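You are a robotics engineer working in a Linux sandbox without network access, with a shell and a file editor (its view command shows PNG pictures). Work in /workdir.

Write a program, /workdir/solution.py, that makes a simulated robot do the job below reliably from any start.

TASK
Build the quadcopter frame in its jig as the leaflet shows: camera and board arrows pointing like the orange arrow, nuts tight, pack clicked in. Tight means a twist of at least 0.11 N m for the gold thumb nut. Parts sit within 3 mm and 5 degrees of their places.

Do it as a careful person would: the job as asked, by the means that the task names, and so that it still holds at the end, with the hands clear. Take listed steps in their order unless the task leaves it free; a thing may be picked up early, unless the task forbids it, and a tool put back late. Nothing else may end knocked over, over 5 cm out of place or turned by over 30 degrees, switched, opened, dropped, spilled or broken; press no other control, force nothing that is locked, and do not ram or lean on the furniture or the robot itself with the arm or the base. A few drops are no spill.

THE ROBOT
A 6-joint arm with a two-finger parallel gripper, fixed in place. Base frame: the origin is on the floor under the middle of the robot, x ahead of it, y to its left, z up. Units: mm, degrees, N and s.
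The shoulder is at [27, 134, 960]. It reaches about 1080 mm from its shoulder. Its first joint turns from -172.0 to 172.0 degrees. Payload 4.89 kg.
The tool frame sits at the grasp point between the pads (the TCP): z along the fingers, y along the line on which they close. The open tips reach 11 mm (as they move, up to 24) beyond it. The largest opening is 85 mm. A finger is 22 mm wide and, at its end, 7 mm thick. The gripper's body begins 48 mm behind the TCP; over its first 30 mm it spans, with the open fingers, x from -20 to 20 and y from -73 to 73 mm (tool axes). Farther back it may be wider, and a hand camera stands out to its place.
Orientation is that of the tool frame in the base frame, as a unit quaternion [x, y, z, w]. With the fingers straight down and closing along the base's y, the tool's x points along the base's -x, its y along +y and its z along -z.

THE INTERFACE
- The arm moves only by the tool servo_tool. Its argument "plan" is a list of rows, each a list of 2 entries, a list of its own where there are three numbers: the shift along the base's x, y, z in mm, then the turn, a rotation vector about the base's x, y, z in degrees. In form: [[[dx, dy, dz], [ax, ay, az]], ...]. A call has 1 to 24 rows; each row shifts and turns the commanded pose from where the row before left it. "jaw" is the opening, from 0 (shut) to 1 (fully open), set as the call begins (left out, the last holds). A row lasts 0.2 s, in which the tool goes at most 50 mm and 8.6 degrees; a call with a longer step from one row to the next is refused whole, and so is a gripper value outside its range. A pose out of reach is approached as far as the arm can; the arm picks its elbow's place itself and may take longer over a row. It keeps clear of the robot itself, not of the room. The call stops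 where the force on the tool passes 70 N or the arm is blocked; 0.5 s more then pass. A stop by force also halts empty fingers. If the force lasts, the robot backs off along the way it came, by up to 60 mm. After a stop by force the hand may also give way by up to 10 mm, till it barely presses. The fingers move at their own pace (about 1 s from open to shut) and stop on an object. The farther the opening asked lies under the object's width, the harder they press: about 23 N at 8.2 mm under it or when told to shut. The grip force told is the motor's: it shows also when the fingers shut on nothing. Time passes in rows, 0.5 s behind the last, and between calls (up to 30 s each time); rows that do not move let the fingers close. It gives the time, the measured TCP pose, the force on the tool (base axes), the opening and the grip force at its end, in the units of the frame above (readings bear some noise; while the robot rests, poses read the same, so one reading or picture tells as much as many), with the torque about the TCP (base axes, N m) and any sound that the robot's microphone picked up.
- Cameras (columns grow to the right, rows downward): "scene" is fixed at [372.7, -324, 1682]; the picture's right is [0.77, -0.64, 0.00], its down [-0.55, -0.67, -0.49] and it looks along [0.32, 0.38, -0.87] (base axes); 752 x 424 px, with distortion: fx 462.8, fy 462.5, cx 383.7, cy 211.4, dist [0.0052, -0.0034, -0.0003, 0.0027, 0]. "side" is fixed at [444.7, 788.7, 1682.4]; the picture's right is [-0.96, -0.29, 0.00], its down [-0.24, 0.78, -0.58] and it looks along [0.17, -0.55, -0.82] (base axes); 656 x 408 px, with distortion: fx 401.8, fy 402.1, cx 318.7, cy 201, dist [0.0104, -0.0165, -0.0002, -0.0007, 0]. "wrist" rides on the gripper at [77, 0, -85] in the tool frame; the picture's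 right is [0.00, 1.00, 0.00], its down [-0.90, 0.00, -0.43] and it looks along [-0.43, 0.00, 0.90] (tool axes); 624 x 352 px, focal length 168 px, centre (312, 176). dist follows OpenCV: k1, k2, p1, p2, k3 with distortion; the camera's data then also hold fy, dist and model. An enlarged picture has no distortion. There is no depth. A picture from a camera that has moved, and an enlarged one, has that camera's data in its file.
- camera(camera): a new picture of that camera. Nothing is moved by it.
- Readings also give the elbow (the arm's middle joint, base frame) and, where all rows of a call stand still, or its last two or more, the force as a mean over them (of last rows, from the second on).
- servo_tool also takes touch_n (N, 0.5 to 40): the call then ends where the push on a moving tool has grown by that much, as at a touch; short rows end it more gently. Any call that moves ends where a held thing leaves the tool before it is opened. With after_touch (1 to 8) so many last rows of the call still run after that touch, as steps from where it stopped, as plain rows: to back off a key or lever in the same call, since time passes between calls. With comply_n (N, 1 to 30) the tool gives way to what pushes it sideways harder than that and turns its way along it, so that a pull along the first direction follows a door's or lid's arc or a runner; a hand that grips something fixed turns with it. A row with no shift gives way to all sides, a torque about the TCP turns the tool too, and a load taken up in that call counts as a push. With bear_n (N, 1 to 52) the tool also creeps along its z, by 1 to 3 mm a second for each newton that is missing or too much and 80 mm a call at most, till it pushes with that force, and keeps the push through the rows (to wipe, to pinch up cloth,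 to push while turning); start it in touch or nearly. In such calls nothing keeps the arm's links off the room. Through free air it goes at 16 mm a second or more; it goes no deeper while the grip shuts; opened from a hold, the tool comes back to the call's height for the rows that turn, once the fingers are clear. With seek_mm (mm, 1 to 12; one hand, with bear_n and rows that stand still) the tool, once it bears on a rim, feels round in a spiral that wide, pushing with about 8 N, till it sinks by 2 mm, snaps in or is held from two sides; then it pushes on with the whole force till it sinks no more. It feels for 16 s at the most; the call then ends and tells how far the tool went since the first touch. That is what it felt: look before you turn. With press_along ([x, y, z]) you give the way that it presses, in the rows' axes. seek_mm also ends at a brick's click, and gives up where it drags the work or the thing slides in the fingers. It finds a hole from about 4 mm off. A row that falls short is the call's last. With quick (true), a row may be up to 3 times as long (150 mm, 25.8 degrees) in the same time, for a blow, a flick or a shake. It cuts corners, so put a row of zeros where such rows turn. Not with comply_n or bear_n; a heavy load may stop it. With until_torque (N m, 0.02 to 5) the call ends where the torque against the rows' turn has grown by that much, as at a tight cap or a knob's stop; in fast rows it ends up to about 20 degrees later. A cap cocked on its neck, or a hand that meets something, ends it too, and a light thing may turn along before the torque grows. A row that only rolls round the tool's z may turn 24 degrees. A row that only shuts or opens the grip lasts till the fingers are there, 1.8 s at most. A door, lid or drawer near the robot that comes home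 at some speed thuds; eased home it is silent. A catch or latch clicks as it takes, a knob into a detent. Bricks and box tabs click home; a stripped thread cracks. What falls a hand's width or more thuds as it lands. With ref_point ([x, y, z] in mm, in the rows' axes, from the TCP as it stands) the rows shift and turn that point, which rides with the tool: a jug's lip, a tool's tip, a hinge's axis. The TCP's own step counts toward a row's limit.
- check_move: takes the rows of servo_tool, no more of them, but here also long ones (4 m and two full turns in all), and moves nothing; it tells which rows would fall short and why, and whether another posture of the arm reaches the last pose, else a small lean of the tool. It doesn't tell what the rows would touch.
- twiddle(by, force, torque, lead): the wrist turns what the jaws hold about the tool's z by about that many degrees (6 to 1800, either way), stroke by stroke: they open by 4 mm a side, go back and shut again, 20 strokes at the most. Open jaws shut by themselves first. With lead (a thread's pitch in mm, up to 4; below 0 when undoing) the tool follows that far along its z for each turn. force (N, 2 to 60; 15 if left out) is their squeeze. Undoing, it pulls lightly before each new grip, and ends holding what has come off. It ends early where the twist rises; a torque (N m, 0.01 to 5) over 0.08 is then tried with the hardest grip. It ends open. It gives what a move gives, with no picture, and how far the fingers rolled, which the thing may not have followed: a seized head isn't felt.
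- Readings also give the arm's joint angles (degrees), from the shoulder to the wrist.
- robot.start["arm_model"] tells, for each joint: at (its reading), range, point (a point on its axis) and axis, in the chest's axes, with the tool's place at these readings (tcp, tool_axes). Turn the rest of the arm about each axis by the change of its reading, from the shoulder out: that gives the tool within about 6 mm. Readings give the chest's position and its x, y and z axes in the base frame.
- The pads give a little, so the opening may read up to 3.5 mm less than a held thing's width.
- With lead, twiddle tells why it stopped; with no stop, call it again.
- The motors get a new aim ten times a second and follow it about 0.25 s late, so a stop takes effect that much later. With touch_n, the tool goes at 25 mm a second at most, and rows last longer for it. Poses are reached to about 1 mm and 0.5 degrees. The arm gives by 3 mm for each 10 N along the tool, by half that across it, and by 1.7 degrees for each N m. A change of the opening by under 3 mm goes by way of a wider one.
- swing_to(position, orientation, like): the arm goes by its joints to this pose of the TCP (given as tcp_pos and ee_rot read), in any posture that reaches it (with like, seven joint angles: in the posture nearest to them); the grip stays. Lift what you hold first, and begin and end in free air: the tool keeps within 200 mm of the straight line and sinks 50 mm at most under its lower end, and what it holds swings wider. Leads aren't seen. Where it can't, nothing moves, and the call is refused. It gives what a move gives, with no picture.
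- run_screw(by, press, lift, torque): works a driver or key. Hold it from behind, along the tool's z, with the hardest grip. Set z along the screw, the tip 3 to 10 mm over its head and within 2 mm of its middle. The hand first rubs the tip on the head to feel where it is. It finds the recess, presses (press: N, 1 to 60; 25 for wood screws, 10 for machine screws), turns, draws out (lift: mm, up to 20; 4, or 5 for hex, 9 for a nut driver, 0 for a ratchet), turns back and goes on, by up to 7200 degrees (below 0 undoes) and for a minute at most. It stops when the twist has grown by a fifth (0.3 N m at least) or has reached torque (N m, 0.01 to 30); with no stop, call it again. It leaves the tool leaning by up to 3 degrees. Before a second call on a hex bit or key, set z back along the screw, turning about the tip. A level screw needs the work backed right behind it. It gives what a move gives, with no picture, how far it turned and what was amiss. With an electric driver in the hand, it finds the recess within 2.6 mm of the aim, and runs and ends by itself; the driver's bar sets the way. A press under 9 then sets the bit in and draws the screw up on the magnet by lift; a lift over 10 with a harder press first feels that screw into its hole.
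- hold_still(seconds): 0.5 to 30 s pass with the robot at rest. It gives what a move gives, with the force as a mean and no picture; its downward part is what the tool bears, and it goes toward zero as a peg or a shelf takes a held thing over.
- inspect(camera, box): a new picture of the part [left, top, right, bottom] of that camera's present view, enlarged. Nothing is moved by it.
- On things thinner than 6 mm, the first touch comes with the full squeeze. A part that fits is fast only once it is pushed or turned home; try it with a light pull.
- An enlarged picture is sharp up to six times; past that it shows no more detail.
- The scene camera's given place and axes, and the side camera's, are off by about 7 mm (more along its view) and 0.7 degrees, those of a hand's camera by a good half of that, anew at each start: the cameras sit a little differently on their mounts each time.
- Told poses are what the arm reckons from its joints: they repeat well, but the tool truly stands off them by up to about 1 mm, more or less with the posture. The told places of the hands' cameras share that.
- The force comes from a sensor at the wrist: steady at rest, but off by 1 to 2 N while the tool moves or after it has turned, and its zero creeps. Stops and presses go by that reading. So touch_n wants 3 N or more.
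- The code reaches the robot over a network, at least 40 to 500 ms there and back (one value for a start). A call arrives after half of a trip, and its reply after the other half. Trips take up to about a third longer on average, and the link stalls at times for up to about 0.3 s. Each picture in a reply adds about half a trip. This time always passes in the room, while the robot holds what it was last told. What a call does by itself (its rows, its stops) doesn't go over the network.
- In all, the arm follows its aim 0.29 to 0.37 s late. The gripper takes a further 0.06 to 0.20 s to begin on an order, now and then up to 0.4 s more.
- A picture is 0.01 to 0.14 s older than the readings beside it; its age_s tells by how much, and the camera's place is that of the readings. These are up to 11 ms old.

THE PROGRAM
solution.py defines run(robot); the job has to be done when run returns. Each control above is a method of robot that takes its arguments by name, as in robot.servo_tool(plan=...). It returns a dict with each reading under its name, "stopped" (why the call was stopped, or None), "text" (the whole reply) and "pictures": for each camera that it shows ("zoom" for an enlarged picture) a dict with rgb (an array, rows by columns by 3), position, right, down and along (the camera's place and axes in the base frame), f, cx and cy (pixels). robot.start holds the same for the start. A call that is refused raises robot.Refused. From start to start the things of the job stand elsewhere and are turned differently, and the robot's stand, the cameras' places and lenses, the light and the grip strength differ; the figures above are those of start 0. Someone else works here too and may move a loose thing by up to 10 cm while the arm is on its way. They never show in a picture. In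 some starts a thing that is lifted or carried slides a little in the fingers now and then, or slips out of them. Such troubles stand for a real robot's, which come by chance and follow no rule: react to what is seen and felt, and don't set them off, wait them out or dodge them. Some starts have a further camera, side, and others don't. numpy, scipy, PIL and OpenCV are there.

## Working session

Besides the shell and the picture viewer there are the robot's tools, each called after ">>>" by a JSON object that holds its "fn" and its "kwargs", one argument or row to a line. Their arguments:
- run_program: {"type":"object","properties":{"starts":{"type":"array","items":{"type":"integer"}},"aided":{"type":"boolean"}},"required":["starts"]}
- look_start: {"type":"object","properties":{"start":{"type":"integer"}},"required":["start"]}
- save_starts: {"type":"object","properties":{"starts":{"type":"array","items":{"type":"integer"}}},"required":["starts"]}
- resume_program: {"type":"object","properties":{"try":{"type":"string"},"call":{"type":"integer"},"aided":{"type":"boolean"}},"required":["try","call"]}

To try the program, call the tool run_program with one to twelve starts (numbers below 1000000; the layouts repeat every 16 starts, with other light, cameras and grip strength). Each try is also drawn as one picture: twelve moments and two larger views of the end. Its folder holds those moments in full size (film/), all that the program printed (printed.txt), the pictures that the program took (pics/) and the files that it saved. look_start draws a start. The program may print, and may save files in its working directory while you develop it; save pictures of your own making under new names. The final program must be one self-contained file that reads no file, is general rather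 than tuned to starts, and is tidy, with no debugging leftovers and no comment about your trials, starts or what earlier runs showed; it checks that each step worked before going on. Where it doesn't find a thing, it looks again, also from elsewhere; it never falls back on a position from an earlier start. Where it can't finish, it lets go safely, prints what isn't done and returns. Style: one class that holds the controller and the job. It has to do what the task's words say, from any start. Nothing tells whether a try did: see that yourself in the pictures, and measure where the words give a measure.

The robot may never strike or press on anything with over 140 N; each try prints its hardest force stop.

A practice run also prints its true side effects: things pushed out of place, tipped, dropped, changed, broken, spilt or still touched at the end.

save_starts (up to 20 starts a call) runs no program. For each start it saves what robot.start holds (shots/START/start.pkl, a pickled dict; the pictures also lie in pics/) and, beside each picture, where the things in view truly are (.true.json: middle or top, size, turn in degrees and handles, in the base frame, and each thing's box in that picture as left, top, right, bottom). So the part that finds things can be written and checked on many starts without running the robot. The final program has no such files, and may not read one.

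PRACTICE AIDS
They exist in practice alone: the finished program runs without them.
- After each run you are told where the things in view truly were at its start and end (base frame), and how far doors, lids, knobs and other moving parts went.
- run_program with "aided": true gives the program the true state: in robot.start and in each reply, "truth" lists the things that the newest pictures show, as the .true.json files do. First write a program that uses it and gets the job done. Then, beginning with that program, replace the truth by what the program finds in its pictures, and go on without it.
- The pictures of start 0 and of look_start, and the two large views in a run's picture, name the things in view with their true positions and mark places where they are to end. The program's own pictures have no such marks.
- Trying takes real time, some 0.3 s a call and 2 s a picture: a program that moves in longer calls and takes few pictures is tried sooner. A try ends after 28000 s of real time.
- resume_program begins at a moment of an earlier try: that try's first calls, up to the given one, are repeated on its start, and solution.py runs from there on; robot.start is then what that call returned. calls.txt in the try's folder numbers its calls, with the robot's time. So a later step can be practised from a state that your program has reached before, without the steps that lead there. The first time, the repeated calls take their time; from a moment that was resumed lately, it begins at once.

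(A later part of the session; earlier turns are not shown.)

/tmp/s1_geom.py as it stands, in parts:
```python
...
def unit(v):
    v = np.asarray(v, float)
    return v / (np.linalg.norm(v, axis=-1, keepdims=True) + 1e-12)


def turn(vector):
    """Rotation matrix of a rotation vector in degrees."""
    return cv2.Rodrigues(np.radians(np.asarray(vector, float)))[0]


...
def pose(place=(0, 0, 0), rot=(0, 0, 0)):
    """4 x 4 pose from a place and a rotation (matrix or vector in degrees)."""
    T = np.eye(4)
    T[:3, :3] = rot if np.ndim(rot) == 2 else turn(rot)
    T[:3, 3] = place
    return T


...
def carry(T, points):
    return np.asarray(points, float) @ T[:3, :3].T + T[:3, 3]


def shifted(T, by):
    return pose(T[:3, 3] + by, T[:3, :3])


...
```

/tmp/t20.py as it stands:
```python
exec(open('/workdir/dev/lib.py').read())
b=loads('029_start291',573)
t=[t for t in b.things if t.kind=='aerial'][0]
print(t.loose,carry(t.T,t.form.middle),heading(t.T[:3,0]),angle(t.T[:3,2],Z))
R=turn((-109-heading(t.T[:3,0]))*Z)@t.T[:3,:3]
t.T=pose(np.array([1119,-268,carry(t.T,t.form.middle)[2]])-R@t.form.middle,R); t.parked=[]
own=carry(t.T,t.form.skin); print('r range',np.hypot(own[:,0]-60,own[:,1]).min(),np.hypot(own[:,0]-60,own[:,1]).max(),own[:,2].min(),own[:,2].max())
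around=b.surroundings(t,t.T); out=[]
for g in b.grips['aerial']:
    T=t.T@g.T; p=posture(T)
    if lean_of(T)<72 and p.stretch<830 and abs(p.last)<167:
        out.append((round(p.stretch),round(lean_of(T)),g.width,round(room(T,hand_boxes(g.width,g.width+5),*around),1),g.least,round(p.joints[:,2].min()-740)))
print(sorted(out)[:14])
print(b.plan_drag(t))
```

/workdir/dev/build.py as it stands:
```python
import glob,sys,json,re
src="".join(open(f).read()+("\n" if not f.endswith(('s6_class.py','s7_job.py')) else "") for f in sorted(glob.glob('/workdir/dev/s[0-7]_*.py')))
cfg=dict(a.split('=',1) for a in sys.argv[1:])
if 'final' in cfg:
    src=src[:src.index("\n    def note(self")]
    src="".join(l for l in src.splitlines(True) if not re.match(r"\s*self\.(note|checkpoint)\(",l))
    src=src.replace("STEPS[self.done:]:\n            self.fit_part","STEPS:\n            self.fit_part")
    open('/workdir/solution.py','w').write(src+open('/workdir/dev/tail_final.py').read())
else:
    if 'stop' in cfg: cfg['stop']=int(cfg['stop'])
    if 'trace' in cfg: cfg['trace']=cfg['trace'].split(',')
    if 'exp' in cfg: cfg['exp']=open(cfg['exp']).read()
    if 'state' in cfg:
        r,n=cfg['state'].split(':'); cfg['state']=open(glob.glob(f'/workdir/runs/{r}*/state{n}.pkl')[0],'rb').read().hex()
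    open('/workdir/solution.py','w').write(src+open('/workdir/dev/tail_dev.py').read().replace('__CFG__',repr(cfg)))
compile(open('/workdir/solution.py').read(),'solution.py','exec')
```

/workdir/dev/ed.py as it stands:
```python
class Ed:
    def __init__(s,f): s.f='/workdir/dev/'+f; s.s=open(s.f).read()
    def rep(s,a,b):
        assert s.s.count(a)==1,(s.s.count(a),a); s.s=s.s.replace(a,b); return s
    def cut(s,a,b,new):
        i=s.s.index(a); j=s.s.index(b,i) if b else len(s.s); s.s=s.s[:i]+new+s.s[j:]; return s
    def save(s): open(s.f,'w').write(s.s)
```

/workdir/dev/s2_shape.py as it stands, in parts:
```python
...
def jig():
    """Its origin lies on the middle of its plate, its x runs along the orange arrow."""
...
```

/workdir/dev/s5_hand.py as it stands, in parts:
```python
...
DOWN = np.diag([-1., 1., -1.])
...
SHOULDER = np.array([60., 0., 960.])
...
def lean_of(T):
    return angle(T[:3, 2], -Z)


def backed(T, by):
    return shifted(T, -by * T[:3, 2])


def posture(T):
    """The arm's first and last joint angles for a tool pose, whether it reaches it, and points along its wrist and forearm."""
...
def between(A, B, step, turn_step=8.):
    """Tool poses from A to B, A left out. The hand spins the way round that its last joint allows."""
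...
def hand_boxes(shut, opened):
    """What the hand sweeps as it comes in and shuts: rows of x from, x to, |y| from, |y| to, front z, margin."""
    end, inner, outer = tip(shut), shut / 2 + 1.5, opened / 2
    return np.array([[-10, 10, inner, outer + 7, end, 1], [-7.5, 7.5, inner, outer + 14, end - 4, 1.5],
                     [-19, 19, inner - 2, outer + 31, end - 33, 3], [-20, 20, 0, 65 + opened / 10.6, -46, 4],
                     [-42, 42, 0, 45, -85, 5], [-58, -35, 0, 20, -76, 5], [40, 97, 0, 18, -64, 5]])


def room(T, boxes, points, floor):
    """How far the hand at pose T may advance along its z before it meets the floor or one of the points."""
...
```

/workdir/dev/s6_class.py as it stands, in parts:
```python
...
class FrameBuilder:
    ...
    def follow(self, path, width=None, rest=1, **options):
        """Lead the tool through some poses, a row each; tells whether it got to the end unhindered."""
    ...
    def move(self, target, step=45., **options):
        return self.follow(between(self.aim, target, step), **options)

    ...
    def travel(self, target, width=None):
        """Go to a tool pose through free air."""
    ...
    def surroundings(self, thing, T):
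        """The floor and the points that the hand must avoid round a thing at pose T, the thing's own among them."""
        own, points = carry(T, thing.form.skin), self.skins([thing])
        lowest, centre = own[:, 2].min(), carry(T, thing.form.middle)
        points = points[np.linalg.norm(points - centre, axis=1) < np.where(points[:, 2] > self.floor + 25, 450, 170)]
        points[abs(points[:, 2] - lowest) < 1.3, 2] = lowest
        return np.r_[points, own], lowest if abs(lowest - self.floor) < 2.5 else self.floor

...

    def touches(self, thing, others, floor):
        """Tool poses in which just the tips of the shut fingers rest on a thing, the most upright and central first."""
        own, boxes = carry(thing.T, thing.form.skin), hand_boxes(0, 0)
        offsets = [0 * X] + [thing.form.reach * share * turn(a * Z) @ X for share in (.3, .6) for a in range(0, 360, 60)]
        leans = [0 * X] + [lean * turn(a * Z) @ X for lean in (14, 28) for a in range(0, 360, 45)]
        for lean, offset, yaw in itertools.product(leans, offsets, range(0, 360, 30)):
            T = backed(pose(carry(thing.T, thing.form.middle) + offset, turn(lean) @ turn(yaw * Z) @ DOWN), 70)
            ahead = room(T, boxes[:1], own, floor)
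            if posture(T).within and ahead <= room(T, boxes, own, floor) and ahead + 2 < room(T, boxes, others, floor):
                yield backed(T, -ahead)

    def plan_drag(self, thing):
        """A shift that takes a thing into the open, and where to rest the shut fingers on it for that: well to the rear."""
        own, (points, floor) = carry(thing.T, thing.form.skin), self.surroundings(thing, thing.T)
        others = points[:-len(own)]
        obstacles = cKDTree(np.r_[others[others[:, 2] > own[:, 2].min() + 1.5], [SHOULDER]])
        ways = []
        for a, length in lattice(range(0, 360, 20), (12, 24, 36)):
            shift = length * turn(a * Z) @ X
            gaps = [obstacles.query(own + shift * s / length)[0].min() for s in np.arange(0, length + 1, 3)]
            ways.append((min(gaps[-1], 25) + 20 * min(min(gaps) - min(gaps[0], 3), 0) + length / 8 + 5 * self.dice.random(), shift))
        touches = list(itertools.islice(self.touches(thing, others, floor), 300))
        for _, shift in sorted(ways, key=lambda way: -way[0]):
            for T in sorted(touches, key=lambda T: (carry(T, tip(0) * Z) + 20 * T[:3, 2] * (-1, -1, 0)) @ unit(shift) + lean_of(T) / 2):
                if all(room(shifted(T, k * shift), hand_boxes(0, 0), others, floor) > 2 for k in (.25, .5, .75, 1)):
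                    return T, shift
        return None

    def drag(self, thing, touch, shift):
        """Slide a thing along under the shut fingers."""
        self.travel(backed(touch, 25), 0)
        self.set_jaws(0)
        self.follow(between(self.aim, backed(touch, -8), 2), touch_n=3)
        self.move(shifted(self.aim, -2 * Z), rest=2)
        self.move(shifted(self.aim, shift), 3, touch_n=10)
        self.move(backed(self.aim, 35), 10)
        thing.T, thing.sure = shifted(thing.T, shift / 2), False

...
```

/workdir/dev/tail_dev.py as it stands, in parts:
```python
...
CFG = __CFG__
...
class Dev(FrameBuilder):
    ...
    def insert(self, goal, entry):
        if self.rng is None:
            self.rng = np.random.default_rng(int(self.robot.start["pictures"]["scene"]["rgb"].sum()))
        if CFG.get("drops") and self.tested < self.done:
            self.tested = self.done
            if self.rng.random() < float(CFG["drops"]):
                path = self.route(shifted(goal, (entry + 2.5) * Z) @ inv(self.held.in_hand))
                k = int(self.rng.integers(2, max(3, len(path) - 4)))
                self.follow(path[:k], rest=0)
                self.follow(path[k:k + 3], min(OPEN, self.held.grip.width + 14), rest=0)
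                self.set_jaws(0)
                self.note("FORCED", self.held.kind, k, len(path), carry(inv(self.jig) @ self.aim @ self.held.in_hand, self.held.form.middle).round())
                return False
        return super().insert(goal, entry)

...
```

```bash
cd /workdir/dev; python - <<'EOF'
from ed import Ed
e=Ed('s6_class.py')
e.cut('    def touches(self','    def plan_drag','''    def touches(self, thing, others, floor):
        """Tool poses in which just the tips of the shut fingers rest on a thing, the most upright and central first."""
        own, centre, boxes = carry(thing.T, thing.form.skin), carry(thing.T, thing.form.middle), hand_boxes(0, 0)
        offsets = [0 * X] + [thing.form.reach * share * turn(a * Z) @ X for share in (.3, .6) for a in range(0, 360, 60)]
        leans = [0 * X] + [lean * turn(a * Z) @ X for lean in (14, 28) for a in range(0, 360, 45)]
        leans += [lean * unit(np.cross(centre - SHOULDER, Z)) for lean in (40, 50, 56, 60)]
        for lean, offset, yaw in itertools.product(leans, offsets, range(0, 360, 30)):
            T = backed(pose(centre + offset, turn(lean) @ turn(yaw * Z) @ DOWN), 70)
            ahead = room(T, boxes[:1], own, floor)
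            touch = backed(T, -ahead)
            if posture(touch).within and room(touch, boxes, own, floor) > -.1 and room(touch, boxes, others, floor) > 2:
                yield touch

''')
e.rep('''            ways.append((min(gaps[-1], 25) + 20 * min(min(gaps) - min(gaps[0], 3), 0) + length / 8 + 5 * self.dice.random(), shift))
''','''            squeeze, beyond = max(min(gaps[0], 3) - min(gaps), 0), max(np.linalg.norm(own[0] + shift - SHOULDER) - 980, 0)
            ways.append((min(gaps[-1], 25) - 20 * squeeze - beyond + length / 8 + 5 * self.dice.random(), shift))
''')
e.rep('''"""A shift that takes a thing into the open, and''','''"""A shift that takes a thing into the open or nearer, and''')
e.rep('''where to rest the shut fingers on it for that: well to the rear."""''','''where to rest the shut fingers on it for that."""''')
e.save()
EOF
cat >> /tmp/t20.py <<'EOF'
points,floor=b.surroundings(t,t.T); others=points[:-len(own)]
L=list(b.touches(t,others,floor)); print(len(L),[(round(lean_of(T)),round(posture(T).stretch),carry(T,24.3*Z).round()) for T in L[:5]])
EOF
python /tmp/t20.py | tail -6; python /tmp/t19.py | head -4
```

```text
[(811, 65, 10.2, -99.0, 0, 45), (811, 65, 10.2, -99.0, 0, 45), (812, 65, 10.2, -99.0, 0, 38), (812, 65, 10.2, -99.0, 0, 38), (812, 71, 10.2, -99.0, 0, 14), (812, 71, 10.2, -99.0, 0, 14), (813, 71, 10.2, -99.0, 0, 7), (813, 71, 10.2, -99.0, 0, 7), (816, 59, 10.2, -99.0, 0, 75), (816, 59, 10.2, -99.0, 0, 75), (817, 59, 10.2, -99.0, 0, 68), (817, 59, 10.2, -99.0, 0, 68), (826, 54, 10.2, np.float64(-71.3), 0, 105), (826, 54, 10.2, np.float64(-71.3), 0, 105)]
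(array([[  -0.41,   -0.53,    0.74, 1079.18],
       [  -0.89,    0.42,   -0.19, -278.52],
       [  -0.21,   -0.74,   -0.64,  794.4 ],
       [   0.  ,    0.  ,    0.  ,    1.  ]]), array([-33.83,  12.31,   0.  ]))
87 [(50, 792, array([1091., -264.,  760.])), (50, 790, array([1088., -274.,  769.])), (50, 790, array([1088., -274.,  769.])), (50, 790, array([1088., -274.,  769.])), (50, 791, array([1088., -274.,  769.]))]
029_start295 442 [104.  37.   8.] (array([84., 48., 17.]), 0, array([12.,  2., -0.])) 1.1 s
   options after 41
029_start295 442 [104.  37.   8.] (array([84., 48., 17.]), 0, array([12., -2.,  0.])) 1.2 s
   options after 43
```

```bash
cd /workdir/dev; python - <<'EOF'
from ed import Ed
e=Ed('s6_class.py')
e.rep("self.travel(backed(touch, 25), 0)","self.travel(shifted(touch, 30 * Z), 0)")
e.rep("self.follow(between(self.aim, backed(touch, -8), 2), touch_n=3)","self.move(shifted(touch, -8 * Z), 2, touch_n=3)")
e.rep("self.move(backed(self.aim, 35), 10)","self.move(shifted(self.aim, 35 * Z), 10)")
e.save()
Ed('tail_dev.py').rep('if CFG.get("drops") and self.tested < self.done:','if CFG.get("drops") and self.tested < self.done and np.linalg.norm(self.jig[:2, 3] - (795, 100)) > 10:').save()
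EOF
python build.py tight=0 drops=0.35; rm -rf /tmp/dev_bak8; cp -r /workdir/dev /tmp/dev_bak8
```

```text
(no output)
```

>>> {"fn": "run_program", "kwargs": {
  "starts": [403,312,313,314,316,318,319,315]
}}

```text
start 403: the program ran to its end; ended at 897 s after 529 calls; force stops 0; side effects: none; picture: runs/033_start403/film.png
truly, at the start (base frame, mm): studded bottom plate middle [592.0, 218.0, 781.0], turned -105.0 degrees; motor arm middle [870.0, 588.0, 759.0], turned -157.0 degrees; motor arm middle [755.0, 250.0, 751.0], turned -176.0 degrees; motor arm middle [774.0, 518.0, 765.0], turned -2.0 degrees; motor arm middle [786.0, 101.0, 769.0], turned -118.0 degrees; red clamp plate middle [865.0, -102.0, 759.0], turned -90.0 degrees; blue speed controller middle [865.0, -195.0, 759.0], turned 0.0 degrees; green flight controller middle [865.0, -278.0, 759.0], turned 90.0 degrees; purple video board middle [785.0, -278.0, 759.0], turned -90.0 degrees; orange camera mount middle [903.0, 85.0, 756.0], turned -162.0 degrees; blue aerial mount middle [1044.0, -310.0, 749.0], turned -124.0 degrees; clip plate middle [633.0, -24.0, 760.0], turned 90.0 degrees; gold thumb nut middle [764.0, 200.0, 751.0], turned -82.0 degrees; gold thumb nut middle [965.0, -231.0, 745.0], turned -131.0 degrees; gold thumb nut middle [819.0, 6.0, 751.0], turned -109.0 degrees; gold thumb nut middle [729.0, -384.0, 745.0], turned 94.0 degrees
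truly, at the end (base frame, mm): studded bottom plate middle [795.0, 100.0, 779.0], turned -90.0 degrees; motor arm middle [747.0, 52.0, 778.0], turned -135.0 degrees; motor arm middle [748.0, 148.0, 778.0], turned 135.0 degrees; motor arm middle [843.0, 52.0, 778.0], turned -45.0 degrees; motor arm middle [843.0, 147.0, 778.0], turned 45.0 degrees; red clamp plate middle [795.0, 100.0, 765.0], turned -90.0 degrees; blue speed controller middle [795.0, 100.0, 771.0], turned -90.0 degrees; green flight controller middle [795.0, 100.0, 779.0], turned -90.0 degrees; purple video board middle [795.0, 100.0, 787.0], turned -90.0 degrees; orange camera mount middle [795.0, 23.0, 775.0], turned -90.0 degrees; blue aerial mount middle [796.0, 197.0, 784.0], turned -90.0 degrees; clip plate middle [795.0, 100.0, 799.0], turned 90.0 degrees; gold thumb nut middle [816.0, 30.0, 804.0], turned -141.0 degrees; gold thumb nut middle [774.0, 30.0, 804.0], turned -34.0 degrees; gold thumb nut middle [774.0, 170.0, 804.0], turned 34.0 degrees; gold thumb nut middle [816.0, 170.0, 804.0], turned 145.0 degrees
The frame is built.
done 17 calls 529 time 897.2 cpu 62.845766032

start 312: the program ran to its end; ended at 1334 s after 745 calls; force stops 0; side effects: none; picture: runs/033_start312/film.png
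truly, at the start (base frame, mm): studded bottom plate middle [591.0, 204.0, 775.0], turned -90.0 degrees; motor arm middle [918.0, 377.0, 763.0], turned 63.0 degrees; motor arm middle [767.0, 57.0, 765.0], turned -64.0 degrees; motor arm middle [799.0, 350.0, 775.0], turned 50.0 degrees; motor arm middle [771.0, 230.0, 766.0], turned -163.0 degrees; red clamp plate middle [865.0, -152.0, 759.0], turned -90.0 degrees; blue speed controller middle [865.0, -245.0, 759.0], turned 0.0 degrees; green flight controller middle [865.0, -328.0, 759.0], turned 90.0 degrees; purple video board middle [785.0, -328.0, 759.0], turned -90.0 degrees; orange camera mount middle [836.0, -439.0, 756.0], turned 42.0 degrees; blue aerial mount middle [786.0, -200.0, 755.0], turned 167.0 degrees; clip plate middle [608.0, -184.0, 759.0], turned 70.0 degrees; gold thumb nut middle [838.0, 33.0, 751.0], turned 112.0 degrees; gold thumb nut middle [712.0, -122.0, 751.0], turned -131.0 degrees; gold thumb nut middle [719.0, -71.0, 747.0], turned -6.0 degrees; gold thumb nut middle [1004.0, -201.0, 745.0], turned 163.0 degrees
truly, at the end (base frame, mm): studded bottom plate middle [795.0, 50.0, 779.0], turned -90.0 degrees; motor arm middle [747.0, 2.0, 778.0], turned -135.0 degrees; motor arm middle [844.0, 98.0, 778.0], turned 44.0 degrees; motor arm middle [843.0, 2.0, 778.0], turned -45.0 degrees; motor arm middle [747.0, 99.0, 778.0], turned 134.0 degrees; red clamp plate middle [795.0, 50.0, 765.0], turned -91.0 degrees; blue speed controller middle [795.0, 50.0, 771.0], turned -90.0 degrees; green flight controller middle [795.0, 50.0, 779.0], turned -90.0 degrees; purple video board middle [795.0, 50.0, 787.0], turned -90.0 degrees; orange camera mount middle [795.0, -26.0, 775.0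], turned -90.0 degrees; blue aerial mount middle [796.0, 148.0, 784.0], turned -90.0 degrees; clip plate middle [795.0, 50.0, 799.0], turned 90.0 degrees; gold thumb nut middle [816.0, -20.0, 804.0], turned 173.0 degrees; gold thumb nut middle [774.0, -20.0, 804.0], turned 112.0 degrees; gold thumb nut middle [816.0, 120.0, 804.0], turned 69.0 degrees; gold thumb nut middle [774.0, 120.0, 804.0], turned -74.0 degrees
The frame is built.
done 17 calls 745 time 1333.9 cpu 111.250126751

start 313: the program ran to its end; ended at 726 s after 309 calls; force stops 0; side effects: none; picture: runs/033_start313/film.png
truly, at the start (base frame, mm): studded bottom plate middle [628.0, 77.0, 777.0], turned -46.0 degrees; motor arm middle [780.0, 539.0, 766.0], turned -142.0 degrees; motor arm middle [605.0, 374.0, 762.0], turned -75.0 degrees; motor arm middle [772.0, 430.0, 778.0], turned 13.0 degrees; motor arm middle [791.0, 127.0, 765.0], turned -10.0 degrees; red clamp plate middle [815.0, -102.0, 759.0], turned -90.0 degrees; blue speed controller middle [815.0, -195.0, 759.0], turned 0.0 degrees; green flight controller middle [815.0, -278.0, 759.0], turned 90.0 degrees; purple video board middle [735.0, -278.0, 759.0], turned -90.0 degrees; orange camera mount middle [711.0, 221.0, 756.0], turned -76.0 degrees; blue aerial mount middle [776.0, 12.0, 753.0], turned -120.0 degrees; clip plate middle [510.0, -179.0, 750.0], turned -80.0 degrees; gold thumb nut middle [873.0, -315.0, 747.0], turned 99.0 degrees; gold thumb nut middle [754.0, -117.0, 751.0], turned 73.0 degrees; gold thumb nut middle [554.0, -195.0, 745.0], turned 102.0 degrees; gold thumb nut middle [637.0, -1.0, 748.0], turned -10.0 degrees
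truly, at the end (base frame, mm): studded bottom plate middle [628.0, 77.0, 777.0], turned -46.0 degrees; motor arm middle [780.0, 539.0, 766.0], turned -142.0 degrees; motor arm middle [605.0, 374.0, 762.0], turned -75.0 degrees; motor arm middle [772.0, 430.0, 778.0], turned 13.0 degrees; motor arm middle [550.0, 501.0, 759.0], turned 90.0 degrees; red clamp plate middle [815.0, -102.0, 759.0], turned -90.0 degrees; blue speed controller middle [815.0, -195.0, 759.0], turned 0.0 degrees; green flight controller middle [815.0, -278.0, 759.0], turned 90.0 degrees; purple video board middle [735.0, -278.0, 759.0], turned -90.0 degrees; orange camera mount middle [711.0, 221.0, 756.0], turned -76.0 degrees; blue aerial mount middle [589.0, -332.0, 749.0], turned 120.0 degrees; clip plate middle [510.0, -179.0, 750.0], turned -80.0 degrees; gold thumb nut middle [873.0, -315.0, 747.0], turned 99.0 degrees; gold thumb nut middle [754.0, -117.0, 751.0], turned 73.0 degrees; gold thumb nut middle [554.0, -195.0, 745.0], turned 102.0 degrees; gold thumb nut middle [637.0, -1.0, 748.0], turned -10.0 degrees
Stopped, as no bottom is to be found. Not fitted: bottom, arm, arm, arm, arm, clamp, blue, green, purple, aerial, camera, clip, nut, nut, nut, nut, pack
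done 0 calls 309 time 726.1 cpu 157.618415899

start 314: the program ran to its end; ended at 1716 s after 879 calls; force stops 0; side effects: none; picture: runs/033_start314/film.png
truly, at the start (base frame, mm): studded bottom plate middle [642.0, 126.0, 778.0], turned -102.0 degrees; motor arm middle [784.0, 248.0, 751.0], turned -173.0 degrees; motor arm middle [754.0, 569.0, 759.0], turned 0.0 degrees; motor arm middle [776.0, 106.0, 771.0], turned -60.0 degrees; motor arm middle [761.0, 471.0, 772.0], turned -84.0 degrees; red clamp plate middle [810.0, -76.0, 759.0], turned -84.0 degrees; blue speed controller middle [820.0, -169.0, 759.0], turned 6.0 degrees; green flight controller middle [830.0, -251.0, 759.0], turned 96.0 degrees; purple video board middle [750.0, -260.0, 759.0], turned -84.0 degrees; orange camera mount middle [557.0, -307.0, 756.0], turned -93.0 degrees; blue aerial mount middle [727.0, -409.0, 749.0], turned -169.0 degrees; clip plate middle [531.0, -86.0, 760.0], turned 81.0 degrees; gold thumb nut middle [869.0, 44.0, 745.0], turned -87.0 degrees; gold thumb nut middle [812.0, -376.0, 745.0], turned -80.0 degrees; gold thumb nut middle [697.0, 34.0, 751.0], turned 77.0 degrees; gold thumb nut middle [674.0, 131.0, 752.0], turned -67.0 degrees
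truly, at the end (base frame, mm): studded bottom plate middle [745.0, 99.0, 779.0], turned -90.0 degrees; motor arm middle [793.0, 147.0, 778.0], turned 45.0 degrees; motor arm middle [697.0, 148.0, 778.0], turned 134.0 degrees; motor arm middle [793.0, 51.0, 778.0], turned -46.0 degrees; motor arm middle [697.0, 52.0, 778.0], turned -136.0 degrees; red clamp plate middle [745.0, 99.0, 765.0], turned -90.0 degrees; blue speed controller middle [745.0, 99.0, 771.0], turned -90.0 degrees; green flight controller middle [745.0, 99.0, 779.0], turned -90.0 degrees; purple video board middle [745.0, 99.0, 787.0], turned -90.0 degrees; orange camera mount middle [745.0, 23.0, 775.0], turned -90.0 degrees; blue aerial mount middle [745.0, 197.0, 784.0], turned -90.0 degrees; clip plate middle [745.0, 100.0, 799.0], turned 90.0 degrees; gold thumb nut middle [724.0, 170.0, 804.0], turned -91.0 degrees; gold thumb nut middle [724.0, 30.0, 804.0], turned -62.0 degrees; gold thumb nut middle [766.0, 169.0, 804.0], turned -173.0 degrees; gold thumb nut middle [766.0, 29.0, 804.0], turned 98.0 degrees
The frame is built.
done 17 calls 879 time 1716.2 cpu 182.410430421

start 316: the program ran to its end; ended at 1446 s after 868 calls; force stops 0; side effects: none; picture: runs/033_start316/film.png
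truly, at the start (base frame, mm): studded bottom plate middle [657.0, 61.0, 778.0], turned -115.0 degrees; motor arm middle [768.0, 541.0, 775.0], turned -164.0 degrees; motor arm middle [548.0, 380.0, 759.0], turned -34.0 degrees; motor arm middle [740.0, 242.0, 751.0], turned 179.0 degrees; motor arm middle [731.0, 409.0, 777.0], turned 129.0 degrees; red clamp plate middle [815.0, -102.0, 759.0], turned -90.0 degrees; blue speed controller middle [815.0, -195.0, 759.0], turned 0.0 degrees; green flight controller middle [815.0, -278.0, 759.0], turned 90.0 degrees; purple video board middle [735.0, -278.0, 759.0], turned -90.0 degrees; orange camera mount middle [536.0, -185.0, 756.0], turned -101.0 degrees; blue aerial mount middle [647.0, -293.0, 752.0], turned -34.0 degrees; clip plate middle [547.0, 76.0, 765.0], turned 77.0 degrees; gold thumb nut middle [682.0, -398.0, 745.0], turned -61.0 degrees; gold thumb nut middle [639.0, 134.0, 749.0], turned -153.0 degrees; gold thumb nut middle [725.0, -37.0, 745.0], turned -54.0 degrees; gold thumb nut middle [780.0, 105.0, 751.0], turned -162.0 degrees
truly, at the end (base frame, mm): studded bottom plate middle [745.0, 99.0, 779.0], turned -90.0 degrees; motor arm middle [697.0, 148.0, 778.0], turned 134.0 degrees; motor arm middle [792.0, 51.0, 778.0], turned -45.0 degrees; motor arm middle [697.0, 51.0, 778.0], turned -135.0 degrees; motor arm middle [794.0, 146.0, 778.0], turned 43.0 degrees; red clamp plate middle [745.0, 99.0, 765.0], turned -90.0 degrees; blue speed controller middle [745.0, 99.0, 771.0], turned -90.0 degrees; green flight controller middle [745.0, 99.0, 779.0], turned -90.0 degrees; orange camera mount middle [744.0, 23.0, 775.0], turned -90.0 degrees; blue aerial mount middle [745.0, 197.0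, 784.0], turned -91.0 degrees; clip plate middle [744.0, 99.0, 799.0], turned 90.0 degrees; gold thumb nut middle [724.0, 29.0, 804.0], turned 117.0 degrees; gold thumb nut middle [766.0, 169.0, 804.0], turned -158.0 degrees; gold thumb nut middle [724.0, 169.0, 804.0], turned -8.0 degrees; gold thumb nut middle [766.0, 29.0, 804.0], turned -96.0 degrees; yellow clip-in pack middle [744.0, 99.0, 810.0], turned 90.0 degrees
The frame is built.
done 17 calls 868 time 1445.9 cpu 208.186637821

start 318: the program ran to its end; ended at 1068 s after 594 calls; force stops 0; side effects: none; picture: runs/033_start318/film.png
truly, at the start (base frame, mm): studded bottom plate middle [632.0, -56.0, 777.0], turned -160.0 degrees; motor arm middle [687.0, 243.0, 765.0], turned -134.0 degrees; motor arm middle [559.0, 250.0, 759.0], turned -108.0 degrees; motor arm middle [823.0, 459.0, 759.0], turned -131.0 degrees; motor arm middle [765.0, 122.0, 762.0], turned 4.0 degrees; red clamp plate middle [815.0, -252.0, 759.0], turned -90.0 degrees; blue speed controller middle [815.0, -345.0, 759.0], turned 0.0 degrees; green flight controller middle [815.0, -428.0, 759.0], turned 90.0 degrees; purple video board middle [735.0, -428.0, 759.0], turned -90.0 degrees; orange camera mount middle [871.0, 20.0, 756.0], turned 178.0 degrees; blue aerial mount middle [998.0, -276.0, 749.0], turned -152.0 degrees; clip plate middle [561.0, -237.0, 757.0], turned -92.0 degrees; gold thumb nut middle [584.0, -502.0, 745.0], turned 92.0 degrees; gold thumb nut middle [878.0, -98.0, 745.0], turned -68.0 degrees; gold thumb nut middle [551.0, -397.0, 745.0], turned 30.0 degrees; gold thumb nut middle [859.0, -330.0, 751.0], turned 47.0 degrees
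truly, at the end (base frame, mm): studded bottom plate middle [745.0, -50.0, 779.0], turned -90.0 degrees; motor arm middle [793.0, -2.0, 778.0], turned 45.0 degrees; motor arm middle [793.0, -98.0, 778.0], turned -45.0 degrees; motor arm middle [697.0, -98.0, 778.0], turned -135.0 degrees; motor arm middle [697.0, -2.0, 778.0], turned 135.0 degrees; red clamp plate middle [745.0, -50.0, 765.0], turned -90.0 degrees; blue speed controller middle [745.0, -50.0, 771.0], turned -90.0 degrees; green flight controller middle [745.0, -50.0, 779.0], turned -90.0 degrees; purple video board middle [745.0, -50.0, 787.0], turned -90.0 degrees; orange camera mount middle [745.0, -126.0, 775.0], turned -90.0 degrees; blue aerial mount middle [745.0, 48.0, 784.0], turned -90.0 degrees; clip plate middle [745.0, -50.0, 799.0], turned -90.0 degrees; gold thumb nut middle [766.0, -120.0, 804.0], turned 144.0 degrees; gold thumb nut middle [724.0, 20.0, 804.0], turned -79.0 degrees; gold thumb nut middle [724.0, -120.0, 804.0], turned 65.0 degrees; gold thumb nut middle [766.0, 20.0, 804.0], turned 23.0 degrees
The frame is built.
done 17 calls 594 time 1067.5 cpu 80.749229703

start 319: the program ran to its end; ended at 1557 s after 884 calls; force stops 0; side effects: none; picture: runs/033_start319/film.png
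truly, at the start (base frame, mm): studded bottom plate middle [643.0, 123.0, 781.0], turned -89.0 degrees; motor arm middle [933.0, 436.0, 768.0], turned -35.0 degrees; motor arm middle [728.0, 382.0, 759.0], turned -90.0 degrees; motor arm middle [841.0, 252.0, 770.0], turned 122.0 degrees; motor arm middle [737.0, 176.0, 764.0], turned 92.0 degrees; red clamp plate middle [915.0, -152.0, 759.0], turned -90.0 degrees; blue speed controller middle [915.0, -245.0, 759.0], turned 0.0 degrees; green flight controller middle [915.0, -328.0, 759.0], turned 90.0 degrees; purple video board middle [835.0, -328.0, 759.0], turned -90.0 degrees; orange camera mount middle [797.0, 144.0, 761.0], turned -180.0 degrees; blue aerial mount middle [787.0, -187.0, 755.0], turned -123.0 degrees; clip plate middle [706.0, -50.0, 763.0], turned -178.0 degrees; gold thumb nut middle [941.0, 94.0, 751.0], turned 44.0 degrees; gold thumb nut middle [971.0, -228.0, 747.0], turned 90.0 degrees; gold thumb nut middle [1019.0, -314.0, 745.0], turned 93.0 degrees; gold thumb nut middle [741.0, -378.0, 751.0], turned 0.0 degrees
truly, at the end (base frame, mm): studded bottom plate middle [845.0, 50.0, 779.0], turned -90.0 degrees; motor arm middle [893.0, 97.0, 778.0], turned 45.0 degrees; motor arm middle [798.0, 98.0, 778.0], turned 135.0 degrees; motor arm middle [797.0, 2.0, 778.0], turned -135.0 degrees; motor arm middle [893.0, 2.0, 778.0], turned -45.0 degrees; red clamp plate middle [846.0, 50.0, 765.0], turned -90.0 degrees; blue speed controller middle [845.0, 50.0, 771.0], turned -90.0 degrees; green flight controller middle [845.0, 50.0, 779.0], turned -90.0 degrees; purple video board middle [845.0, 50.0, 787.0], turned -90.0 degrees; orange camera mount middle [845.0, -27.0, 775.0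], turned -90.0 degrees; blue aerial mount middle [845.0, 147.0, 784.0], turned -90.0 degrees; clip plate middle [846.0, 49.0, 799.0], turned 90.0 degrees; gold thumb nut middle [824.0, 120.0, 804.0], turned -48.0 degrees; gold thumb nut middle [824.0, -20.0, 804.0], turned -22.0 degrees; gold thumb nut middle [866.0, 120.0, 804.0], turned 33.0 degrees; gold thumb nut middle [866.0, -20.0, 804.0], turned 6.0 degrees
The frame is built.
done 17 calls 884 time 1557.0 cpu 130.174242206

start 315: the program ran to its end; ended at 1911 s after 990 calls; force stops 1, the hardest at 70 N; side effects: none; picture: runs/033_start315/film.png
truly, at the start (base frame, mm): studded bottom plate middle [656.0, 178.0, 769.0], turned -4.0 degrees; motor arm middle [909.0, 406.0, 766.0], turned 106.0 degrees; motor arm middle [814.0, 377.0, 774.0], turned -45.0 degrees; motor arm middle [759.0, 254.0, 770.0], turned -176.0 degrees; motor arm middle [919.0, 200.0, 765.0], turned 125.0 degrees; red clamp plate middle [915.0, -206.0, 759.0], turned -90.0 degrees; blue speed controller middle [915.0, -299.0, 759.0], turned 0.0 degrees; green flight controller middle [915.0, -382.0, 759.0], turned 90.0 degrees; purple video board middle [835.0, -382.0, 759.0], turned -90.0 degrees; orange camera mount middle [855.0, -270.0, 762.0], turned 174.0 degrees; blue aerial mount middle [840.0, -467.0, 750.0], turned 137.0 degrees; clip plate middle [790.0, 23.0, 765.0], turned -55.0 degrees; gold thumb nut middle [749.0, -367.0, 751.0], turned -33.0 degrees; gold thumb nut middle [993.0, 34.0, 745.0], turned 49.0 degrees; gold thumb nut middle [792.0, -133.0, 745.0], turned 78.0 degrees; gold thumb nut middle [656.0, -261.0, 745.0], turned -112.0 degrees
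truly, at the end (base frame, mm): studded bottom plate middle [668.0, 280.0, 763.0], turned -93.0 degrees; motor arm middle [618.0, 234.0, 762.0], turned -137.0 degrees; motor arm middle [713.0, 230.0, 765.0], turned -47.0 degrees; motor arm middle [621.0, 329.0, 762.0], turned 134.0 degrees; motor arm middle [717.0, 326.0, 765.0], turned 43.0 degrees; red clamp plate middle [669.0, 280.0, 750.0], turned -93.0 degrees; blue speed controller middle [668.0, 280.0, 756.0], turned -93.0 degrees; green flight controller middle [669.0, 280.0, 764.0], turned -93.0 degrees; purple video board middle [668.0, 280.0, 772.0], turned -93.0 degrees; orange camera mount middle [665.0, 204.0, 759.0], turned -93.0 degrees; blue aerial mount middle [673.0, 378.0, 767.0], turned -93.0 degrees; clip plate middle [678.0, -397.0, 747.0], turned 91.0 degrees; gold thumb nut middle [709.0, -194.0, 745.0], turned 110.0 degrees; gold thumb nut middle [716.0, -234.0, 745.0], turned 108.0 degrees; gold thumb nut middle [656.0, -292.0, 745.0], turned -108.0 degrees; gold thumb nut middle [615.0, -308.0, 745.0], turned -1.0 degrees
Stopped, as the pack could not be fitted. Not fitted: pack
done 16 calls 990 time 1910.6 cpu 135.712275396
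```

```bash
cd /workdir/dev; ls; python sm.py 033; wc -l s*.py; cat lg.py; cat sm.py
```

```text
__pycache__
build.py
calibs.pkl
cfg.json
e1.py
ed.py
final_v1.py
fp.py
gtarms.pkl
joint.py
lg.py
lib.py
mini.py
objT.pkl
obs.pkl
obs2.pkl
old_s2_shape_params.txt
par.json
q.py
rect.py
s0_head.py
s1_geom.py
s2_shape.py
s3_see.py
s4_find.py
s5_hand.py
s6_class.py
s7_job.py
sm.py
sv.py
sv2.py
t1.py
t10.py
t11.py
t12.py
t13.py
t14.py
t15.py
t16.py
t17.py
t2.py
t3.py
t4.py
t5.py
t6.py
t7.py
t8.py
t9.py
tail_dev.py
tail_final.py
tp.py
u.py
world0.pkl
world1.pkl
world10.pkl
world11.pkl
world12.pkl
world13.pkl
world14.pkl
world15.pkl
world2.pkl
world3.pkl
world4.pkl
world5.pkl
world6.pkl
world7.pkl
world8.pkl
world9.pkl
x11.npy
xs.pkl
== 033_start312
park(nut) park(arm) DROP(bot [ 0 -0 83])@144 EXFAIL(bot)@150 park(bot) bottom| arm| arm| park(arm) arm| [thud]@315 DROP(arm [-256 107 104])@316 arm| DROP(cla [-0 0 77])@356 EXFAIL(cla)@361 clamp| blue| green| purple| aerial| DROP(cam [320 29 84])@481 camera| DROP(cli [ 134 -106  85])@527 EXFAIL(cli)@533 clip| nut| DROP(nut [ 10 -41 81])@597 EXFAIL(nut)@602 park(nut) park(nut) nut| park(nut) nut| park(nut) nut| [snap]@740 pack|
== 033_start313
EXFAIL(bot)@71 EXFAIL(arm)@103 EXFAIL(bot)@111 EXFAIL(bot)@120 EXFAIL(bot)@124 park(arm) park(aer) EXFAIL(bot)@170 ...x12 EXFAIL(bot)@308
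== 033_start314
EXFAIL(nut)@51 park(nut) SLIP@100 park(arm) park(bot) park(arm) park(nut) bottom| DROP(arm [48 48 88])@211 EXFAIL(arm)@216 EXFAIL(arm)@228 park(arm) arm| [thud]@282 DROP(arm [-172 -47  88])@283 park(arm) arm| park(arm) DROP(arm [-137 -67  88])@357 EXFAIL(arm)@362 park(arm) arm| park(arm) DROP(arm [ 4 -42 89])@440 park(arm) SLIP@475 INSFAIL@475 ASIDE@476 park(arm) arm| clamp| SLIP@555 INSFAIL@555 ASIDE@556 EXFAIL(blu)@560 blue| green| purple| SLIP@641 INSFAIL@641 ASIDE@642 EXFAIL(aer)@647 aerial| camera| clip| DROP(nut [70 21 78])@731 EXFAIL(nut)@736 nut| nut| DROP(nut [124 -45 80])@789 nut| nut| DROP(pac [120 -52 92])@845 EXFAIL(pac)@851 [snap]@874 pack|
== 033_start315
park(cli) DROP(bot [-126 -138  74])@96 bottom| DROP(arm [ 5 40 92])@150 EXFAIL(arm)@155 park(arm) arm| arm| arm| park(arm) arm| clamp| SLIP@304 INSFAIL@304 ASIDE@305 EXFAIL(blu)@309 blue| DROP(gre [206 37 77])@349 green| purple| DROP(aer [64 10 92])@407 EXFAIL(aer)@413 aerial| camera| [thud]@479 DROP(cli [-116 -54  90])@480 clip| DROP(nut [292 -67 78])@521 EXFAIL(nut)@526 nut| nut| DROP(nut [ 224 -165  81])@581 EXFAIL(nut)@586 i5.1 nut| park(nut) nut| park(pac) [snap]@678 i6.2 SOUGHT4.9 i6.1 i5.6 SOUGHT5.0 i6.3 i6.0 STOP@708 SOUGHT0.4 INSFAIL@711 STOP@713 ASIDE@718 EXFAIL(pac)@723 i7.3 i7.0 STOP@754 SOUGHT3.3 i6.3 STOP@765 SOUGHT-0.0 i6.0 i5.6 SOUGHT2.3 INSFAIL@779 ASIDE@784 i-2.8 i-2.0 INSFAIL@816 ASIDE@821 PICKFAIL(pac)@839 park(pac) PICKFAIL(pac)@857 park(pac) [pop]@870 park(pac) PICKFAIL(pac)@894 park(pac) PICKFAIL(pac)@912 park(pac) PICKFAIL(pac)@930 park(pac) park(pac) EXFAIL(pac)@949 i-2.5 i-2.4 INSFAIL@984 ASIDE@989
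== 033_start316
park(nut) i5.1 bottom| arm| SLIP@235 PICKFAIL(arm)@248 STOP@264 SOUGHT2.1 arm| EXFAIL(arm)@272 SLIP@296 park(arm) park(arm) SLIP@334 PICKFAIL(arm)@346 arm| EXFAIL(arm)@369 ...x4 park(arm) arm| clamp| blue| green| DROP(pur [ 0 -0 74])@550 EXFAIL(pur)@555 purple| aerial| camera| clip| [thud]@661 DROP(nut [-84 -59 80])@662 EXFAIL(nut)@667 nut| nut| DROP(nut [18 9 81])@730 EXFAIL(nut)@735 nut| park(nut) DROP(nut [101 -43 81])@794 EXFAIL(nut)@799 park(nut) nut| [snap]@863 pack|
== 033_start318
bottom| arm| arm| [thud]@150 DROP(arm [-123 -11  94])@151 park(arm) arm| park(arm) [thud]@223 DROP(arm [-131  7  89])@225 park(arm) arm| clamp| blue| green| DROP(pur [ 0 -0 74])@341 EXFAIL(pur)@346 purple| park(aer) DROP(aer [ 482 -119  83])@404 aerial| camera| clip| nut| nut| DROP(nut [125 73 81])@525 EXFAIL(nut)@530 nut| nut| [snap]@589 pack|
== 033_start319
park(nut) park(cli) park(cam) park(arm) DROP(bot [ 0 0 77])@152 STOP@186 SOUGHT-0.5 bottom| arm| park(arm) arm| park(arm) arm| park(arm) [thud]@317 DROP(arm [-232 -84  89])@318 arm| clamp| DROP(blu [ 0 0 74])@378 blue| DROP(gre [146 27 78])@419 green| purple| DROP(aer [-61 -5 92])@482 EXFAIL(aer)@487 park(aer) i42.0 i41.6 STOP@542 SOUGHT26.6 aerial| camera| DROP(cli [ 425 -101  81])@579 EXFAIL(cli)@585 SLIP@604 INSFAIL@604 ASIDE@605 EXFAIL(cli)@609 clip| nut| nut| park(nut) [thud]@698 DROP(nut [354 -80 81])@699 EXFAIL(nut)@704 nut| park(nut) nut| DROP(pac [112 -55 91])@779 EXFAIL(pac)@785 i10.5 i10.7 STOP@815 SOUGHT-0.2 i10.6 INSFAIL@832 ASIDE@836 park(pac) park(pac) [snap]@879 pack|
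== 033_start403
EXFAIL(arm)@75 park(nut) park(nut) park(arm) park(cam) bottom| arm| arm| park(arm) arm| park(arm) arm| clamp| blue| green| purple| park(aer) aerial| camera| clip| nut| nut| nut| park(nut) nut| [snap]@524 pack|
    20 s0_head.py
    70 s1_geom.py
   317 s2_shape.py
   175 s3_see.py
   193 s4_find.py
   154 s5_hand.py
   664 s6_class.py
   231 s7_job.py
    30 sm.py
     7 sv.py
     8 sv2.py
  1869 total
import sys,re,glob
r,a,b=sys.argv[1],int(sys.argv[2]),int(sys.argv[3])
for l in open(glob.glob(f'/workdir/runs/{r}*')[0]+'/log.txt'):
    m=re.match(r'\s*(\d+)\s+(\S+)\s+(.*)',l)
    if not m or not a<=int(m[1])<=b: continue
    s=re.sub(r'\s+',' ',m[3]); s=re.sub(r'\[\[[^]]*\] \[[^]]*\]\]','',s) if s.startswith(('examine','best_fit','insert ')) else s
    if s.startswith('best_fit'): s='fit'+s[s.index('->'):]
    if s.startswith(('loose_ones','vote','park ')): continue
    s=re.sub(r'M \[[^]]*\]|mean force: \[[^]]*\]|the commanded pose is now the measured one|servo_tool','',s)
    print(m[1],s[:int(sys.argv[4]) if len(sys.argv)>4 else 190])
import sys,glob,re
for d in sorted(glob.glob('/workdir/runs/'+sys.argv[1]+'*')):
    print('==',d.split('/')[-1]);out=[]
    for l in open(d+'/log.txt'):
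        m=re.match(r'\s*(\d+)\s+(\S+)\s+(.*)',l)
        if not m: continue
        n,t,s=m.groups();k=re.search(r'<(\w+)',s);k=k[1][:3] if k else ''
        if s.startswith('pick'): 
            p=re.search(r'pitch(\S+) d(\S+)',s)
            if s.endswith('False'): out.append(f'PICKFAIL({k})@{n}')
        elif s.startswith('examine') and '-> False' in s: out.append(f'EXFAIL({k})@{n}')
        elif s.startswith('park'): out.append(f'park({k})')
        elif s.startswith('plan_parking') and s.endswith('None'): out.append(f'NOPARK({k})@{n}')
        elif s.startswith('inserted') and (float(s.split()[1])>5 or float(s.split()[1])<-1.5): out.append('i'+s.split()[1][:-1])
        elif s.startswith('sought'): out.append('SOUGHT'+s.split()[1][:-1])
        elif s.startswith('insert ') and s.endswith('False') and not out[-1].startswith('DROP'): out.append(f'INSFAIL@{n}')
        elif s.startswith('FORCED'): out.append(f'DROP({s.split()[1][:3]} {s[s.index("["):].replace(".","").replace("  "," ")})@{n}')
        elif s.startswith('put_aside') and not out[-1].startswith('DROP'): out.append(f'ASIDE@{n}')
        elif s.startswith('fit_part'): out.append(s.split()[1]+'|')
        elif 'left the tool' in s: out.append(f'SLIP@{n}')
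        elif s.startswith('tighten') and s.endswith('False'): out.append(f'TIGHTFAIL@{n}')
        elif s.startswith('*') and 'heard' in s: out.append('['+re.search(r'heard:? *([^/]*)',s)[1].strip()[:14]+f']@{n}')
        elif s.startswith('*') and 'stopped' in s and 'TOUCH' not in s and 'twiddle' not in s: out.append(f'STOP@{n}')
    o=[]
    for x in out:
        if o and x.split('@')[0]==o[-1].split('@')[0] and x.startswith('NOPARK'): continue
        o.append(x)
    s=' '.join(o)
    s=re.sub(r'((?:NOPARK|PICKFAIL|EXFAIL|INSFAIL)\((\w+)\)@\d+ (?:park\(\w+\) )?)(?:(?:NOPARK|PICKFAIL|EXFAIL|INSFAIL)\(\2\)@\d+ (?:park\(\w+\) ?)?){3,}',lambda m:m[1]+'...x%d '%m[0].count('@'),s)
    print(s)
```

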